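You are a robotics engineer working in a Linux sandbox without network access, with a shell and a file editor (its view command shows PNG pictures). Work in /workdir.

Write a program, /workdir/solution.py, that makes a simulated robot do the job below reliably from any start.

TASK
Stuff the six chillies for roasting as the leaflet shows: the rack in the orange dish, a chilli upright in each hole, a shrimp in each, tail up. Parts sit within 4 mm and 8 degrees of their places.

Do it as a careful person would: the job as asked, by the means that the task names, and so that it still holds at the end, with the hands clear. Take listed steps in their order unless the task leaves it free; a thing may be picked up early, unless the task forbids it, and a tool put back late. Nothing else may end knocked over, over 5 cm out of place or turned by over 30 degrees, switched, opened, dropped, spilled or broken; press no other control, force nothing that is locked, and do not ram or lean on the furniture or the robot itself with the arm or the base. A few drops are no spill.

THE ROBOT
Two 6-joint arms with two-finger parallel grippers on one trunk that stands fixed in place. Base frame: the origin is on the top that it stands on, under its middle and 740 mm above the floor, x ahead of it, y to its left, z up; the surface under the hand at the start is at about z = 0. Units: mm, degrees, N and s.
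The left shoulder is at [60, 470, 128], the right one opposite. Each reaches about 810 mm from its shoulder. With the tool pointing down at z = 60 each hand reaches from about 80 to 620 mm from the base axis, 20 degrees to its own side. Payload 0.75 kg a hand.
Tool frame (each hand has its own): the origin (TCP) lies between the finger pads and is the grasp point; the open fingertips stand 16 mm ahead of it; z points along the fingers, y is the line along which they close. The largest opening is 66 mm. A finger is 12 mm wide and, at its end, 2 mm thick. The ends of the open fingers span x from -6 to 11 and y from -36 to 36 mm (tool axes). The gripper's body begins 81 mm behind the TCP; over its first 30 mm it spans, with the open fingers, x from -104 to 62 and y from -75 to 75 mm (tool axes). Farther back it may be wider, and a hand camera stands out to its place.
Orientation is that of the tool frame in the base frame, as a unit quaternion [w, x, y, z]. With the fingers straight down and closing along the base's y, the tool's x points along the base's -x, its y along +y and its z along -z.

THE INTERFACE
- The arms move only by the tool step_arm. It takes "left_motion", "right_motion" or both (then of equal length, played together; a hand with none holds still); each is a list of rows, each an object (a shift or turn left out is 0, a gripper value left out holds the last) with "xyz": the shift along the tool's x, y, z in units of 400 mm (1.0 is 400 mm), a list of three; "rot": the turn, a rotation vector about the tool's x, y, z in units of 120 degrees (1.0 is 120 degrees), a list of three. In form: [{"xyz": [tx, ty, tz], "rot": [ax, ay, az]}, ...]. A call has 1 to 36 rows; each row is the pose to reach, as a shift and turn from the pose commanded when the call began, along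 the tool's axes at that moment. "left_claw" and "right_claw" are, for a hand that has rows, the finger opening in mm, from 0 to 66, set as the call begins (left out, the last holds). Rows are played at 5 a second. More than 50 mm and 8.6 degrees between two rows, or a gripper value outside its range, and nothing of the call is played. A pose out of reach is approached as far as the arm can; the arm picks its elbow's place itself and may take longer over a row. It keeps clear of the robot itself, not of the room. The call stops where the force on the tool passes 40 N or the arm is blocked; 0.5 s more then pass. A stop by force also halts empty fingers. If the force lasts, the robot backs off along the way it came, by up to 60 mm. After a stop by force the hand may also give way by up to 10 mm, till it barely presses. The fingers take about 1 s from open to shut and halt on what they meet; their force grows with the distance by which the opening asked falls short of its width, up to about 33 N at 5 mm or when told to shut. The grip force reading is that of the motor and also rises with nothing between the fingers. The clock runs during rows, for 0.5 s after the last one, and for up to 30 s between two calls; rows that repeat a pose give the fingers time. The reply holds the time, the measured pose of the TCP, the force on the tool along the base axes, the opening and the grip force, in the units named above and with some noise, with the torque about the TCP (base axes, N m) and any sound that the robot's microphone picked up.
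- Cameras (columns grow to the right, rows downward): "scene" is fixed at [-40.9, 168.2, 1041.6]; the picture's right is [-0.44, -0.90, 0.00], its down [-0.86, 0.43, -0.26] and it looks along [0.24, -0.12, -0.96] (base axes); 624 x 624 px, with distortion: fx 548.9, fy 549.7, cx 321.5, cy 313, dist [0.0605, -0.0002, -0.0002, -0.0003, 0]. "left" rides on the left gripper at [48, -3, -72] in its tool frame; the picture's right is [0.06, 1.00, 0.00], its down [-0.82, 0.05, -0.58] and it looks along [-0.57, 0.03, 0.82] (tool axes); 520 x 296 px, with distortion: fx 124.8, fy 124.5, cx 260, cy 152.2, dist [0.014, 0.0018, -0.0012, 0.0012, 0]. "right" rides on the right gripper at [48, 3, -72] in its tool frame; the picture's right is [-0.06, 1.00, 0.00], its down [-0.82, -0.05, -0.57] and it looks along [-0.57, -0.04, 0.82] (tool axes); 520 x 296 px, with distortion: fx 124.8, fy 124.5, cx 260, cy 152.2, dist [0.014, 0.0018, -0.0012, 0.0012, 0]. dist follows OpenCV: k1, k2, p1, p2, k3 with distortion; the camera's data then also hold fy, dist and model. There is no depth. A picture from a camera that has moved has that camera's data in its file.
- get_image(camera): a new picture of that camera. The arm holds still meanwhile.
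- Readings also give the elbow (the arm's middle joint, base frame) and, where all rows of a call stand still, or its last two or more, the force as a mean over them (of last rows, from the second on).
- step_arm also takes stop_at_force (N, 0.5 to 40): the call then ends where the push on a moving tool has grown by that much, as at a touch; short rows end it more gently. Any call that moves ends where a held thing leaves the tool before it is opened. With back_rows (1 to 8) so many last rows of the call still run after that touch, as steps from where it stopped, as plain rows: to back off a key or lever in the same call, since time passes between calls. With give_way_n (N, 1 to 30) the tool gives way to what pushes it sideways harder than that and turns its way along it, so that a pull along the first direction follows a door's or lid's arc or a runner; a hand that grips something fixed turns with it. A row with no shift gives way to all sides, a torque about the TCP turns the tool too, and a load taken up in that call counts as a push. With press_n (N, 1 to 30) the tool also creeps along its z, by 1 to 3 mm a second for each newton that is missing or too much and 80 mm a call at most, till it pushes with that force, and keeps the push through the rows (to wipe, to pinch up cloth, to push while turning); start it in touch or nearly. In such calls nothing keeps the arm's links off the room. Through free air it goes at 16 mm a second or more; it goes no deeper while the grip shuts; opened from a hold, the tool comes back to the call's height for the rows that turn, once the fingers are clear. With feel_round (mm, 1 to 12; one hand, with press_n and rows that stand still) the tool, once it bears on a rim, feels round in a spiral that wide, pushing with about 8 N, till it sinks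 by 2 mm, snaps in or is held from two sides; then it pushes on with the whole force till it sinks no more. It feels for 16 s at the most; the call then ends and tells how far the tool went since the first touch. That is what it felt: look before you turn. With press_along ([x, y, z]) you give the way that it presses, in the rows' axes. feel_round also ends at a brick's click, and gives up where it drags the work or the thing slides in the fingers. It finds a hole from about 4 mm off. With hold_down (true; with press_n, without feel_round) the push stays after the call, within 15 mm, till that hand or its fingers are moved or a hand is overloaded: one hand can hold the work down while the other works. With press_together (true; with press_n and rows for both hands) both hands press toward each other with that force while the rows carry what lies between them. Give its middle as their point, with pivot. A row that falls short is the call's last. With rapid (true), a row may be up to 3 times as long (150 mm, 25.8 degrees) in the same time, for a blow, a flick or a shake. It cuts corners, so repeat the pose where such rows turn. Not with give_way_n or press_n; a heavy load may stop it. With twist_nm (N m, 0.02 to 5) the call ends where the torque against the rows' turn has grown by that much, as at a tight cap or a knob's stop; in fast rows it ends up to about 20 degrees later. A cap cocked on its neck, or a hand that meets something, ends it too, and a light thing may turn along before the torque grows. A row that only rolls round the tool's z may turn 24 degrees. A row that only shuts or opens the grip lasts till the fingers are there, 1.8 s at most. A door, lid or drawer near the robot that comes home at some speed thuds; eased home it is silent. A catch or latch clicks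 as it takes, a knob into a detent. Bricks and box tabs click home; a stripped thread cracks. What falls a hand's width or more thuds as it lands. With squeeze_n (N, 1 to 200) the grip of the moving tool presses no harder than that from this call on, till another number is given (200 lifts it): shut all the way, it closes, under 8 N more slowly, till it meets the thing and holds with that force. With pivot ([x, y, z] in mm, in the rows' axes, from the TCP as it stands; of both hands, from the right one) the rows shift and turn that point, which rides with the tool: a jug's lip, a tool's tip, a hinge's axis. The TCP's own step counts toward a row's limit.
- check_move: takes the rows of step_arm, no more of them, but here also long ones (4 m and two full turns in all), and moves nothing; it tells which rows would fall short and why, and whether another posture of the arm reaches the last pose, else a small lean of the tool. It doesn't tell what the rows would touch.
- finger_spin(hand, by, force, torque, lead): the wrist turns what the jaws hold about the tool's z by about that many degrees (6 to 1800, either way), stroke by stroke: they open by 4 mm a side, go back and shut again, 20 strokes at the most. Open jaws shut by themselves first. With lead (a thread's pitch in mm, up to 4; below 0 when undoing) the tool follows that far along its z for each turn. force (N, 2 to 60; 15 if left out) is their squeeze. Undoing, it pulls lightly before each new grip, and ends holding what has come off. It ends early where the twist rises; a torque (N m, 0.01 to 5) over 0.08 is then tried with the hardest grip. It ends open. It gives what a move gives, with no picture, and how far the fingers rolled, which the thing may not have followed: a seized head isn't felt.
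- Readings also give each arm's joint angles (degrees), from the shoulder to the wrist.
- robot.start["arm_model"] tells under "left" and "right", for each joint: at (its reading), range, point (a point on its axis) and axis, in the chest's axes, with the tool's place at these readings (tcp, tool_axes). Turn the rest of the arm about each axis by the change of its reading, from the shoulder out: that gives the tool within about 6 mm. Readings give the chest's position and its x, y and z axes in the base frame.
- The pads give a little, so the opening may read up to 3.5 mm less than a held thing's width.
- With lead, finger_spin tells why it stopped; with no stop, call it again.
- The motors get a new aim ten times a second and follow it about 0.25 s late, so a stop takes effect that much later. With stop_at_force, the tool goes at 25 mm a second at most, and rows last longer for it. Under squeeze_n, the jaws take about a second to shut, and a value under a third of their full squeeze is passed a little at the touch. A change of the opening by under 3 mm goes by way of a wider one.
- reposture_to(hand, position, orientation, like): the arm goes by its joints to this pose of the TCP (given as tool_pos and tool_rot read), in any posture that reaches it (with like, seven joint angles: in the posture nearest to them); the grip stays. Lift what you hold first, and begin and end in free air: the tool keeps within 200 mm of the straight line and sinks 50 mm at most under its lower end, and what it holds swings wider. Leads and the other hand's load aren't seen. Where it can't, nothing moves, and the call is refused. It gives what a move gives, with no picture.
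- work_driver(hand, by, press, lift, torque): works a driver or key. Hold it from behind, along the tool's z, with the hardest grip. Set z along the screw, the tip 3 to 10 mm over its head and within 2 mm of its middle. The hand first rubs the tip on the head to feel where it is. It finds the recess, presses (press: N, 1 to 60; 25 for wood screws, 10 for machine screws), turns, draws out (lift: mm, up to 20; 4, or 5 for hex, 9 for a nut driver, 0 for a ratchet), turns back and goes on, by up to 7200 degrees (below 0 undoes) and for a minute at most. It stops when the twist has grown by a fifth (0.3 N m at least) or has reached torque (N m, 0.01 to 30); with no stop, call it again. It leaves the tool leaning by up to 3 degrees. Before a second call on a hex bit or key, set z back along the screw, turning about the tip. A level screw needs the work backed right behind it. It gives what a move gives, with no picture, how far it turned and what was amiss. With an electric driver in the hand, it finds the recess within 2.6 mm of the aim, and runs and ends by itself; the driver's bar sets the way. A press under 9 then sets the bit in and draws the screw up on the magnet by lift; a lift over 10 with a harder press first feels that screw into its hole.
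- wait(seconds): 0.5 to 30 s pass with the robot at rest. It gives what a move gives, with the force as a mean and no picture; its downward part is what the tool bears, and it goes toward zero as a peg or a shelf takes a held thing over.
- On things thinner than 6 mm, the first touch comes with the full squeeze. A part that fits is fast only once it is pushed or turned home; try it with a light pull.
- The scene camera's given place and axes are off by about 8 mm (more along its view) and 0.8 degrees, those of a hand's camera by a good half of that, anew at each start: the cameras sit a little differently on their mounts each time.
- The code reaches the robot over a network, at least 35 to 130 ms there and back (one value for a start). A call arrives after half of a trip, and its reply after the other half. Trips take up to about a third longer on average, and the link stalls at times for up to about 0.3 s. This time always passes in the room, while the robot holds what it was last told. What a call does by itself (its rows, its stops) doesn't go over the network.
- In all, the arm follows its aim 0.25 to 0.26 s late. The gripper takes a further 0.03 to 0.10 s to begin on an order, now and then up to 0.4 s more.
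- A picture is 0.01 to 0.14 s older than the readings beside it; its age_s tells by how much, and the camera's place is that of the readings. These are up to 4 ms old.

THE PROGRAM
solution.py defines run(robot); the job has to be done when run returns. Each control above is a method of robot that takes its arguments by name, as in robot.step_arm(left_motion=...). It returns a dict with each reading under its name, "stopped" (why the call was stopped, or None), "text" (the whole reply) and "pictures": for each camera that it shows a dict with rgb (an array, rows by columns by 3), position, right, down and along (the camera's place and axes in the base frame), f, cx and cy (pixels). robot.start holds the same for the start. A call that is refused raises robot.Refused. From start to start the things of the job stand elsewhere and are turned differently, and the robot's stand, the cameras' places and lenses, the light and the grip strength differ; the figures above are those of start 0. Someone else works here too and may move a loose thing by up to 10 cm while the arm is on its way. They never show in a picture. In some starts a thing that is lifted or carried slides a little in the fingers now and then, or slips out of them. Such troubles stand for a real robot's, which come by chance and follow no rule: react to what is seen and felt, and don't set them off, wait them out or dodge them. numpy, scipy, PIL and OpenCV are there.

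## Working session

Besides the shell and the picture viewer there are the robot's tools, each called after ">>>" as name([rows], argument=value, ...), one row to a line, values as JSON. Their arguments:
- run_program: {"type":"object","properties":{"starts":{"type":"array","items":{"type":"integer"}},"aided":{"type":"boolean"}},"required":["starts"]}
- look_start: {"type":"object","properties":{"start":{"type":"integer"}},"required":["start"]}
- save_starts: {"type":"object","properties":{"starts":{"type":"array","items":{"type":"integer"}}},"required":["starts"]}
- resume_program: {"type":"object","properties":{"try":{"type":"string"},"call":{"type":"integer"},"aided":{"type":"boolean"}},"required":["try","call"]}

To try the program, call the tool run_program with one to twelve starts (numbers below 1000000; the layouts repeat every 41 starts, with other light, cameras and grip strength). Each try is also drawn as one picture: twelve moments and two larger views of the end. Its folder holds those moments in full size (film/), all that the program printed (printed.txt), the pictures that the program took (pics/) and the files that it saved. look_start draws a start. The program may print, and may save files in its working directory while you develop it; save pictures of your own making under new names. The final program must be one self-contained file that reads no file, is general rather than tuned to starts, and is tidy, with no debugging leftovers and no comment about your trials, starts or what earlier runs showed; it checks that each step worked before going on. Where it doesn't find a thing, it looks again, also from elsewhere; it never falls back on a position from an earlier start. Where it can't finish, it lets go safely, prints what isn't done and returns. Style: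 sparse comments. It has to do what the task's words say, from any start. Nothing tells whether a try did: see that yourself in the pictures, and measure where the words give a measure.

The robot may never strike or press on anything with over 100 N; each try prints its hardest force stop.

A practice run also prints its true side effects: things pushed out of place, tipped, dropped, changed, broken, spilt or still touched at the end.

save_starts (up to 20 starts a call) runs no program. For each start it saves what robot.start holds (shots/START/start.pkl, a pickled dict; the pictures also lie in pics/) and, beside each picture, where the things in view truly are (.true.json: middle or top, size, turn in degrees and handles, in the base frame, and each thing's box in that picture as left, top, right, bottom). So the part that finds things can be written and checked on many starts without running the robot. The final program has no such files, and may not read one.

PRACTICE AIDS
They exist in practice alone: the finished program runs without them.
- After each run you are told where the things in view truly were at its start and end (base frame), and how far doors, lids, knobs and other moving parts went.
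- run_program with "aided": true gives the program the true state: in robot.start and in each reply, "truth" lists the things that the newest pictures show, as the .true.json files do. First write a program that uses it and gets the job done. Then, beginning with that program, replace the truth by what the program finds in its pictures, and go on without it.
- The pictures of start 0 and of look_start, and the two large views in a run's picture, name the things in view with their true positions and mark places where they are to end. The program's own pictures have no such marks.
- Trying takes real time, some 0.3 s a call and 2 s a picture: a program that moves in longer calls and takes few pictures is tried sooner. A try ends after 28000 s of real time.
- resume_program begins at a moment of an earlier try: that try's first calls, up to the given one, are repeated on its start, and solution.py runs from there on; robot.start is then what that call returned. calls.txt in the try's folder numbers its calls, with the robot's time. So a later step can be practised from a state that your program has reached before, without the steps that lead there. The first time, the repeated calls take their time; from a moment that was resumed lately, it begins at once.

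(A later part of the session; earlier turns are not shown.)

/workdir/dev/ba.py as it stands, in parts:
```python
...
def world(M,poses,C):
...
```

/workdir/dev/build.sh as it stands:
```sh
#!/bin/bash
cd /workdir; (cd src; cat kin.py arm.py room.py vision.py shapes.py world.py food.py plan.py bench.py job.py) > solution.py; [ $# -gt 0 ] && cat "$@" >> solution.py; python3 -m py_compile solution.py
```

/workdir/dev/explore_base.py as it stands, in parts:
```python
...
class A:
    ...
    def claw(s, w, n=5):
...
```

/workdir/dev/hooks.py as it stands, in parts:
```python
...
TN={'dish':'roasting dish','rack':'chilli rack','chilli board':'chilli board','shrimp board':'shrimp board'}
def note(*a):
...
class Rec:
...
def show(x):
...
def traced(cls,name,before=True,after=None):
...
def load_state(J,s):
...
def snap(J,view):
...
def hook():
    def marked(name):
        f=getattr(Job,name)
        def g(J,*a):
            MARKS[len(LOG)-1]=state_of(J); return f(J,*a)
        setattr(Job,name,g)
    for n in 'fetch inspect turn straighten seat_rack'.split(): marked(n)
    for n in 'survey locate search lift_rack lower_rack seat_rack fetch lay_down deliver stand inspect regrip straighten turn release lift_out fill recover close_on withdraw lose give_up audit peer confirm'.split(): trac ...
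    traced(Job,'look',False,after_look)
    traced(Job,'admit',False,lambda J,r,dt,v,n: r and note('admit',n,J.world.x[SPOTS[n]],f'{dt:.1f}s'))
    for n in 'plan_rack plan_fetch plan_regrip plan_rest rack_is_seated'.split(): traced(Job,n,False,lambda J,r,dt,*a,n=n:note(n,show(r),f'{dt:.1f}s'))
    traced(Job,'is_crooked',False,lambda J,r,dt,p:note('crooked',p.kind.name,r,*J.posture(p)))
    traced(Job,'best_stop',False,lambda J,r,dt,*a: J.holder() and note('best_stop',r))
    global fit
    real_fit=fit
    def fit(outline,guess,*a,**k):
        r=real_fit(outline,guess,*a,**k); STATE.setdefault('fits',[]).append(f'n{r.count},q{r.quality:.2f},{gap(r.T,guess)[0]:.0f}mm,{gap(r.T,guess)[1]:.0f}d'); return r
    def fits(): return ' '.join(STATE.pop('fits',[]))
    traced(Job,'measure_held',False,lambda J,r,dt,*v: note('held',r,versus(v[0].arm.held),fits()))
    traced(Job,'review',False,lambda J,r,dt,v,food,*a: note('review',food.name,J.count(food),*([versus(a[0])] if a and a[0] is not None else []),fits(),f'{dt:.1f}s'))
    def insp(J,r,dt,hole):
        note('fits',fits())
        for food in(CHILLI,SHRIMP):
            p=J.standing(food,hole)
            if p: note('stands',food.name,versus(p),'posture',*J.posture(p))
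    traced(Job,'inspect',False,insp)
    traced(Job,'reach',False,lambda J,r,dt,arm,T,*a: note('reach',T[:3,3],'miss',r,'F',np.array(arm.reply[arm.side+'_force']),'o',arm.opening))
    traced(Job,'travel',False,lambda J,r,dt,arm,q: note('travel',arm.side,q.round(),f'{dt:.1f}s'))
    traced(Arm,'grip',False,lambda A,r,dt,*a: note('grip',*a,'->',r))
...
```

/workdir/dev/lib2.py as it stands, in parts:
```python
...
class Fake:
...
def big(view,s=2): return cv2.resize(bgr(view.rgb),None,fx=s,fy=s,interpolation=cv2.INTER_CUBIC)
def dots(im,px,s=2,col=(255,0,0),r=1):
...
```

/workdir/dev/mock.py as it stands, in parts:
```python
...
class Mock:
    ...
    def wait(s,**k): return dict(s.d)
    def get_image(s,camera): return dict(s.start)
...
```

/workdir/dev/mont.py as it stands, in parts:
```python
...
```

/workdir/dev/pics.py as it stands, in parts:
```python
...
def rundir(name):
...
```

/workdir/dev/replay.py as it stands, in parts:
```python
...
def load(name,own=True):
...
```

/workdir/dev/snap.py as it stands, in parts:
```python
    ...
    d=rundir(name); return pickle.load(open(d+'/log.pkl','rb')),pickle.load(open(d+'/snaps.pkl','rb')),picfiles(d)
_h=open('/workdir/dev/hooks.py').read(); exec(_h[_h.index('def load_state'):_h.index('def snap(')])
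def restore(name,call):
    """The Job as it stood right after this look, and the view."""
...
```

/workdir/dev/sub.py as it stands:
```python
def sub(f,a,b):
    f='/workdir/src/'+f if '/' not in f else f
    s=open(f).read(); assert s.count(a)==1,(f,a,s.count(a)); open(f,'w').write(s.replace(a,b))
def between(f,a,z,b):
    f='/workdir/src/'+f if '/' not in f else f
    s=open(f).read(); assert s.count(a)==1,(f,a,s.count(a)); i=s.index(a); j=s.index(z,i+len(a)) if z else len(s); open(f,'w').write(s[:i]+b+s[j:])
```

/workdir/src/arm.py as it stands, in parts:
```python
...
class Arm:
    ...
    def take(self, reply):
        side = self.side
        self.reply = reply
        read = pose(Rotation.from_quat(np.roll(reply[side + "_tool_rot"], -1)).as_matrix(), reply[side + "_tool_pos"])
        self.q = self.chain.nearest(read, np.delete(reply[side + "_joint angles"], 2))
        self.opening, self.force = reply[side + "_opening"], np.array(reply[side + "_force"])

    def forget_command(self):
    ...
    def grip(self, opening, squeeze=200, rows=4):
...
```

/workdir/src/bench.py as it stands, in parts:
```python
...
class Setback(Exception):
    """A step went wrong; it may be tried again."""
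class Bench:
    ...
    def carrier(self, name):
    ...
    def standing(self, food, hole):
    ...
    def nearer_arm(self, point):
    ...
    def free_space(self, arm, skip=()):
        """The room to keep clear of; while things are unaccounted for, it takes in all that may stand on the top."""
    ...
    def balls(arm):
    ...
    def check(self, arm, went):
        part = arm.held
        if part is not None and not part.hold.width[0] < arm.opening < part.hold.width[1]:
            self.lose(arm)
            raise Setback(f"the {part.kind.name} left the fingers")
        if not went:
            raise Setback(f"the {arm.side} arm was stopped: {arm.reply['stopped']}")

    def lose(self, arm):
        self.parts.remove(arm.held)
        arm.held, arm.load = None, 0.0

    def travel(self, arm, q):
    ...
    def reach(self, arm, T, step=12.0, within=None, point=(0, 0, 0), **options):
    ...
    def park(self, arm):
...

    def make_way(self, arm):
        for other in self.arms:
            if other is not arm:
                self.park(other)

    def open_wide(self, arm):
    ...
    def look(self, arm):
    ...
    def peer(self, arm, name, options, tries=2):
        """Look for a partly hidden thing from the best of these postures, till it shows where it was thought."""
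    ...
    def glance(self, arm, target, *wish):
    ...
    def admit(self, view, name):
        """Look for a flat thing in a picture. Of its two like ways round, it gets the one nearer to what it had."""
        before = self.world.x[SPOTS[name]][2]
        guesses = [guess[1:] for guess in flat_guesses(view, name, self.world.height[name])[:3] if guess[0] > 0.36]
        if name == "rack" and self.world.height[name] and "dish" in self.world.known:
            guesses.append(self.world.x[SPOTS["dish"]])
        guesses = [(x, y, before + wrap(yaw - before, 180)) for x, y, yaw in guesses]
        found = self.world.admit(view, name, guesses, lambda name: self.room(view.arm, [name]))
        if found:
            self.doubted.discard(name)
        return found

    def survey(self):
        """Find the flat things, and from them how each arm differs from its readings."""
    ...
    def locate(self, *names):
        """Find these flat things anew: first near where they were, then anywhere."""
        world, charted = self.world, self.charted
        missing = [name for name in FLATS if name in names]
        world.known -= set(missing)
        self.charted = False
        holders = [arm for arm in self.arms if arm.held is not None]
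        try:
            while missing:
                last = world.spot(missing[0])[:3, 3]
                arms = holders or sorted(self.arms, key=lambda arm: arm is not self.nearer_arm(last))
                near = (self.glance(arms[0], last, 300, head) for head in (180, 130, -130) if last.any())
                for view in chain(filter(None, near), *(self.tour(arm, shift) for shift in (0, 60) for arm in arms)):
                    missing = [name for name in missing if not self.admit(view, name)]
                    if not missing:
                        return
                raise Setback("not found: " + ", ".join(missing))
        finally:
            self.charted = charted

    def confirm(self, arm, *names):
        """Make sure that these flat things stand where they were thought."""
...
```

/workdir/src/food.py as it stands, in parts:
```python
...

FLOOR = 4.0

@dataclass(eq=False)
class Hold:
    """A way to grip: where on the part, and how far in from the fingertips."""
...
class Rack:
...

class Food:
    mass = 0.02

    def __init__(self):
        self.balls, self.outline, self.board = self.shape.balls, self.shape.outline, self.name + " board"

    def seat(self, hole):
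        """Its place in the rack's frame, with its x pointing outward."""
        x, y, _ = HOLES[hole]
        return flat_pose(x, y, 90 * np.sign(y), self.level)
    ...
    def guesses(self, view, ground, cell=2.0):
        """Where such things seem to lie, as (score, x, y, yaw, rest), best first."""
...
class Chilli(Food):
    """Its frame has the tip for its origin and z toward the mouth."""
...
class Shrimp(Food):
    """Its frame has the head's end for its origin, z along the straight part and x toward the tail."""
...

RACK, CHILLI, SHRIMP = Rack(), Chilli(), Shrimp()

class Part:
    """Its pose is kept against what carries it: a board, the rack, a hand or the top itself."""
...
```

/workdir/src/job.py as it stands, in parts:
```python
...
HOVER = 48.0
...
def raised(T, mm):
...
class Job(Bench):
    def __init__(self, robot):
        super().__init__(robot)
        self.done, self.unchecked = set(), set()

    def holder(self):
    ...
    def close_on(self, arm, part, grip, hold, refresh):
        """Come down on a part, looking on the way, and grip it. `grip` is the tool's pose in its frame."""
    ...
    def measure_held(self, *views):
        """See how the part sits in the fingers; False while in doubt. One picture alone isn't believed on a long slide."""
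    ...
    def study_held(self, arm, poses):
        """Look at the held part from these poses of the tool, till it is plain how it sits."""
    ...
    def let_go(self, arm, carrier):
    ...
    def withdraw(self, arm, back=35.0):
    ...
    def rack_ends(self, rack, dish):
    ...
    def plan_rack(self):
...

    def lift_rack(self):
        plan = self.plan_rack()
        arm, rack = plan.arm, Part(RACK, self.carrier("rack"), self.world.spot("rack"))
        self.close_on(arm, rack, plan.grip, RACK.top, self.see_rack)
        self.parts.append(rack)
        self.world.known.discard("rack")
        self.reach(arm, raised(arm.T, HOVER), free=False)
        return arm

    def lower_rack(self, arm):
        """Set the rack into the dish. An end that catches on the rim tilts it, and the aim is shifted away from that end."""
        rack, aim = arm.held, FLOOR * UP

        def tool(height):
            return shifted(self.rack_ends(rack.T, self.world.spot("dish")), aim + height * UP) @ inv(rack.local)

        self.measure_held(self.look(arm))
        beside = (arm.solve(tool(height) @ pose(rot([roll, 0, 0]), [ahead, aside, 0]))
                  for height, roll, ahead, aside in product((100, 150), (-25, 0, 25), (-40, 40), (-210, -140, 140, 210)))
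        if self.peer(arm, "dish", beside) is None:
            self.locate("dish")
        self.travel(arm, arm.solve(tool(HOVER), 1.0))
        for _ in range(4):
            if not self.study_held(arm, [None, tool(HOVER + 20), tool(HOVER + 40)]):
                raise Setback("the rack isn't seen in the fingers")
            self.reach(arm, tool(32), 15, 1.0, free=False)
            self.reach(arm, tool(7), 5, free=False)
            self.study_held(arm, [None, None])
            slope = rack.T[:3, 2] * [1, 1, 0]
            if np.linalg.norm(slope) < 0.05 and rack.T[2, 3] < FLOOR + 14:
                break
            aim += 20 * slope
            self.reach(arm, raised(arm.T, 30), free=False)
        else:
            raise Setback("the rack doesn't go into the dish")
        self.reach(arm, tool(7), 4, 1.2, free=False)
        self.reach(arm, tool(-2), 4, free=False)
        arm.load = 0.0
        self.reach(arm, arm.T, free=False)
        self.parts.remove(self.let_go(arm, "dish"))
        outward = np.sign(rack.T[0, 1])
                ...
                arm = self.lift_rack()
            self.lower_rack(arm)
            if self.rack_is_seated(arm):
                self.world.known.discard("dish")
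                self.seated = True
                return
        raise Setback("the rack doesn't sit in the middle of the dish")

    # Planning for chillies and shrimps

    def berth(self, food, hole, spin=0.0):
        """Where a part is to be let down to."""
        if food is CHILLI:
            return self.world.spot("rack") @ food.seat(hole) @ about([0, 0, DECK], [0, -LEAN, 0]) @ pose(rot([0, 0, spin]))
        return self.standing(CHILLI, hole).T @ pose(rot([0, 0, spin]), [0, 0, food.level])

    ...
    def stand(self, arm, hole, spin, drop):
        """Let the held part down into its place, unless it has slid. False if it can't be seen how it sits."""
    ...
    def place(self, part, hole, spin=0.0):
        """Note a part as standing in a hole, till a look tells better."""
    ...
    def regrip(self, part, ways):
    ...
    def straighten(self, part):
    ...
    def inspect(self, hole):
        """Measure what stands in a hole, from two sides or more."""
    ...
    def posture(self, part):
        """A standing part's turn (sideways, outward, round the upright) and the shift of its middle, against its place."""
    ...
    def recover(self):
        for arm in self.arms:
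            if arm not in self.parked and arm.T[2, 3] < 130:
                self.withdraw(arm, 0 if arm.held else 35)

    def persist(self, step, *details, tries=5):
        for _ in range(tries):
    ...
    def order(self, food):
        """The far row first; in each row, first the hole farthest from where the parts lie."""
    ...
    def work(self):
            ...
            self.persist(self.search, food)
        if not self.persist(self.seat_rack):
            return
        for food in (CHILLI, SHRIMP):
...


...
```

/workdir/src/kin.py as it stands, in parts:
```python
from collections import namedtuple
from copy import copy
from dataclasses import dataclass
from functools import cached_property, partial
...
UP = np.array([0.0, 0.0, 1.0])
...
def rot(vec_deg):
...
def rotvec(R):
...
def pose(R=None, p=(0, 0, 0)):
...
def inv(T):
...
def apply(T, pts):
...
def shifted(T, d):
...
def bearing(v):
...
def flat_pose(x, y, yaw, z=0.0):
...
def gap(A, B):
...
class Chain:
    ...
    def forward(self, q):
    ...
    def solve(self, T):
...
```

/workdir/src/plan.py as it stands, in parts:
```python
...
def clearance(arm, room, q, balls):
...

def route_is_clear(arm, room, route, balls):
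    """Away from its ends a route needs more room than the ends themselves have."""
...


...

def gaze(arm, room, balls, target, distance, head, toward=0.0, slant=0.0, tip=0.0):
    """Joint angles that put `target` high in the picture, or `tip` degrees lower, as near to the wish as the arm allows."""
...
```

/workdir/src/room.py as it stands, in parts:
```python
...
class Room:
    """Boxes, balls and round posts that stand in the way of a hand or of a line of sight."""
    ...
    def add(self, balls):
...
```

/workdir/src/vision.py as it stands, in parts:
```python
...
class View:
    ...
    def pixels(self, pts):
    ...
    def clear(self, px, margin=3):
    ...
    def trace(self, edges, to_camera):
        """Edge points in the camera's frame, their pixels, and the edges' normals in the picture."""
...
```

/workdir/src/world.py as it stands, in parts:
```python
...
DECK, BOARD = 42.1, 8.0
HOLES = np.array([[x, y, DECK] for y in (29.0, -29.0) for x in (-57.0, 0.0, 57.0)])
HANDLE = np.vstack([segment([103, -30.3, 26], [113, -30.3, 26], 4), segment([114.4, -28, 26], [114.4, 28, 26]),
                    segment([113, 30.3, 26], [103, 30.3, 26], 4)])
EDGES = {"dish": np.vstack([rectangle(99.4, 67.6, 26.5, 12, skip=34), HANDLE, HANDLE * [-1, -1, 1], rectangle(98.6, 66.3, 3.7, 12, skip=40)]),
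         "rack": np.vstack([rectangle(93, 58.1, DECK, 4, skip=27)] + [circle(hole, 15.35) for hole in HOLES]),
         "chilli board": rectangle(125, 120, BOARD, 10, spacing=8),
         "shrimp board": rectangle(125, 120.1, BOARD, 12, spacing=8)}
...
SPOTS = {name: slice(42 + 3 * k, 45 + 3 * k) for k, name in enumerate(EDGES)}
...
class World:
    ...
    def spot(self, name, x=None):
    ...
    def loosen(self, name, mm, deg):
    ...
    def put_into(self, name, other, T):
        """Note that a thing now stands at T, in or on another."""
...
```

```bash
cd /workdir; export OMP_NUM_THREADS=1; cat > /tmp/a.py <<'E'
exec(open('/workdir/dev/snap.py').read())
ims=[]
for name,call in (('021_47',98),('021_47',100),('021_47',104),('021_47',122)):
    J,v=restore(name,call); im=big(v,3)
    T=J.world.spot('dish'); dots(im,v.pixels(apply(T,EDGES['dish'][:,0])),3,(0,0,255))
    c=(v.pixels(T[:3,3])*3).astype(int); x0=np.clip(c[0]-330,0,1560-660); y0=np.clip(c[1]-230,0,888-460)
    ims.append(im[y0:y0+460,x0:x0+660])
cv2.imwrite('/tmp/p.png',np.vstack([np.hstack(ims[:2]),np.hstack(ims[2:])])[...,::-1])
E
python3 /tmp/a.py; cat dev/lib2.py
```

```text
import pickle, sys, glob, json, os, time
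sys.path.insert(0,'/workdir/dev')
from mont import mont
for f in os.environ.get('PARTS','kin arm room vision world').split(): exec(open(f'/workdir/src/{f}.py').read())
np.set_printoptions(precision=2, suppress=True, linewidth=200)
TN={'dish':'roasting dish','rack':'chilli rack','chilli board':'chilli board','shrimp board':'shrimp board'}
def bgr(a): return np.ascontiguousarray(np.clip(a,0,255).astype(np.uint8)[...,::-1])
def tpose(t): return flat_pose(t['centre'][0],t['centre'][1],t['yaw'])
def named(tr,n): return [t for t in tr if t['name']==n]
class Fake:
    def __init__(s,start): s.start=start
def events(run):
    """yields (index, kind, side, data)"""
    LOG=pickle.load(open(f'/workdir/runs/{run}/log.pkl','rb'))
    for i,e in enumerate(LOG):
        if len(e)==4: yield i,{'start':'start','step':'step','pic':'pic'}[e[0]],e[1],e[3]
        elif e[0]=='start': yield i,'start',None,e[2]
        elif e[0]=='get_image': yield i,'pic',e[1]['camera'],e[2]
        else: yield i,'step',None,e[2]
def big(view,s=2): return cv2.resize(bgr(view.rgb),None,fx=s,fy=s,interpolation=cv2.INTER_CUBIC)
def dots(im,px,s=2,col=(255,0,0),r=1):
    for p in px: cv2.circle(im,tuple(np.clip((p+0.5)*s-0.5,-999,9999).round().astype(int)),r,col,-1)
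    return im
def rectify(view,T,z,hx,hy,res):
    xs=np.arange(-hx,hx,res); ys=np.arange(hy,-hy,-res)
    P=np.stack([*np.meshgrid(xs,ys),np.full((len(ys),len(xs)),z)],-1)
    return bgr(cv2.remap(view.rgb,view.pixels(apply(T,P)).astype(np.float32),None,cv2.INTER_CUBIC))
```

View /tmp/p.png

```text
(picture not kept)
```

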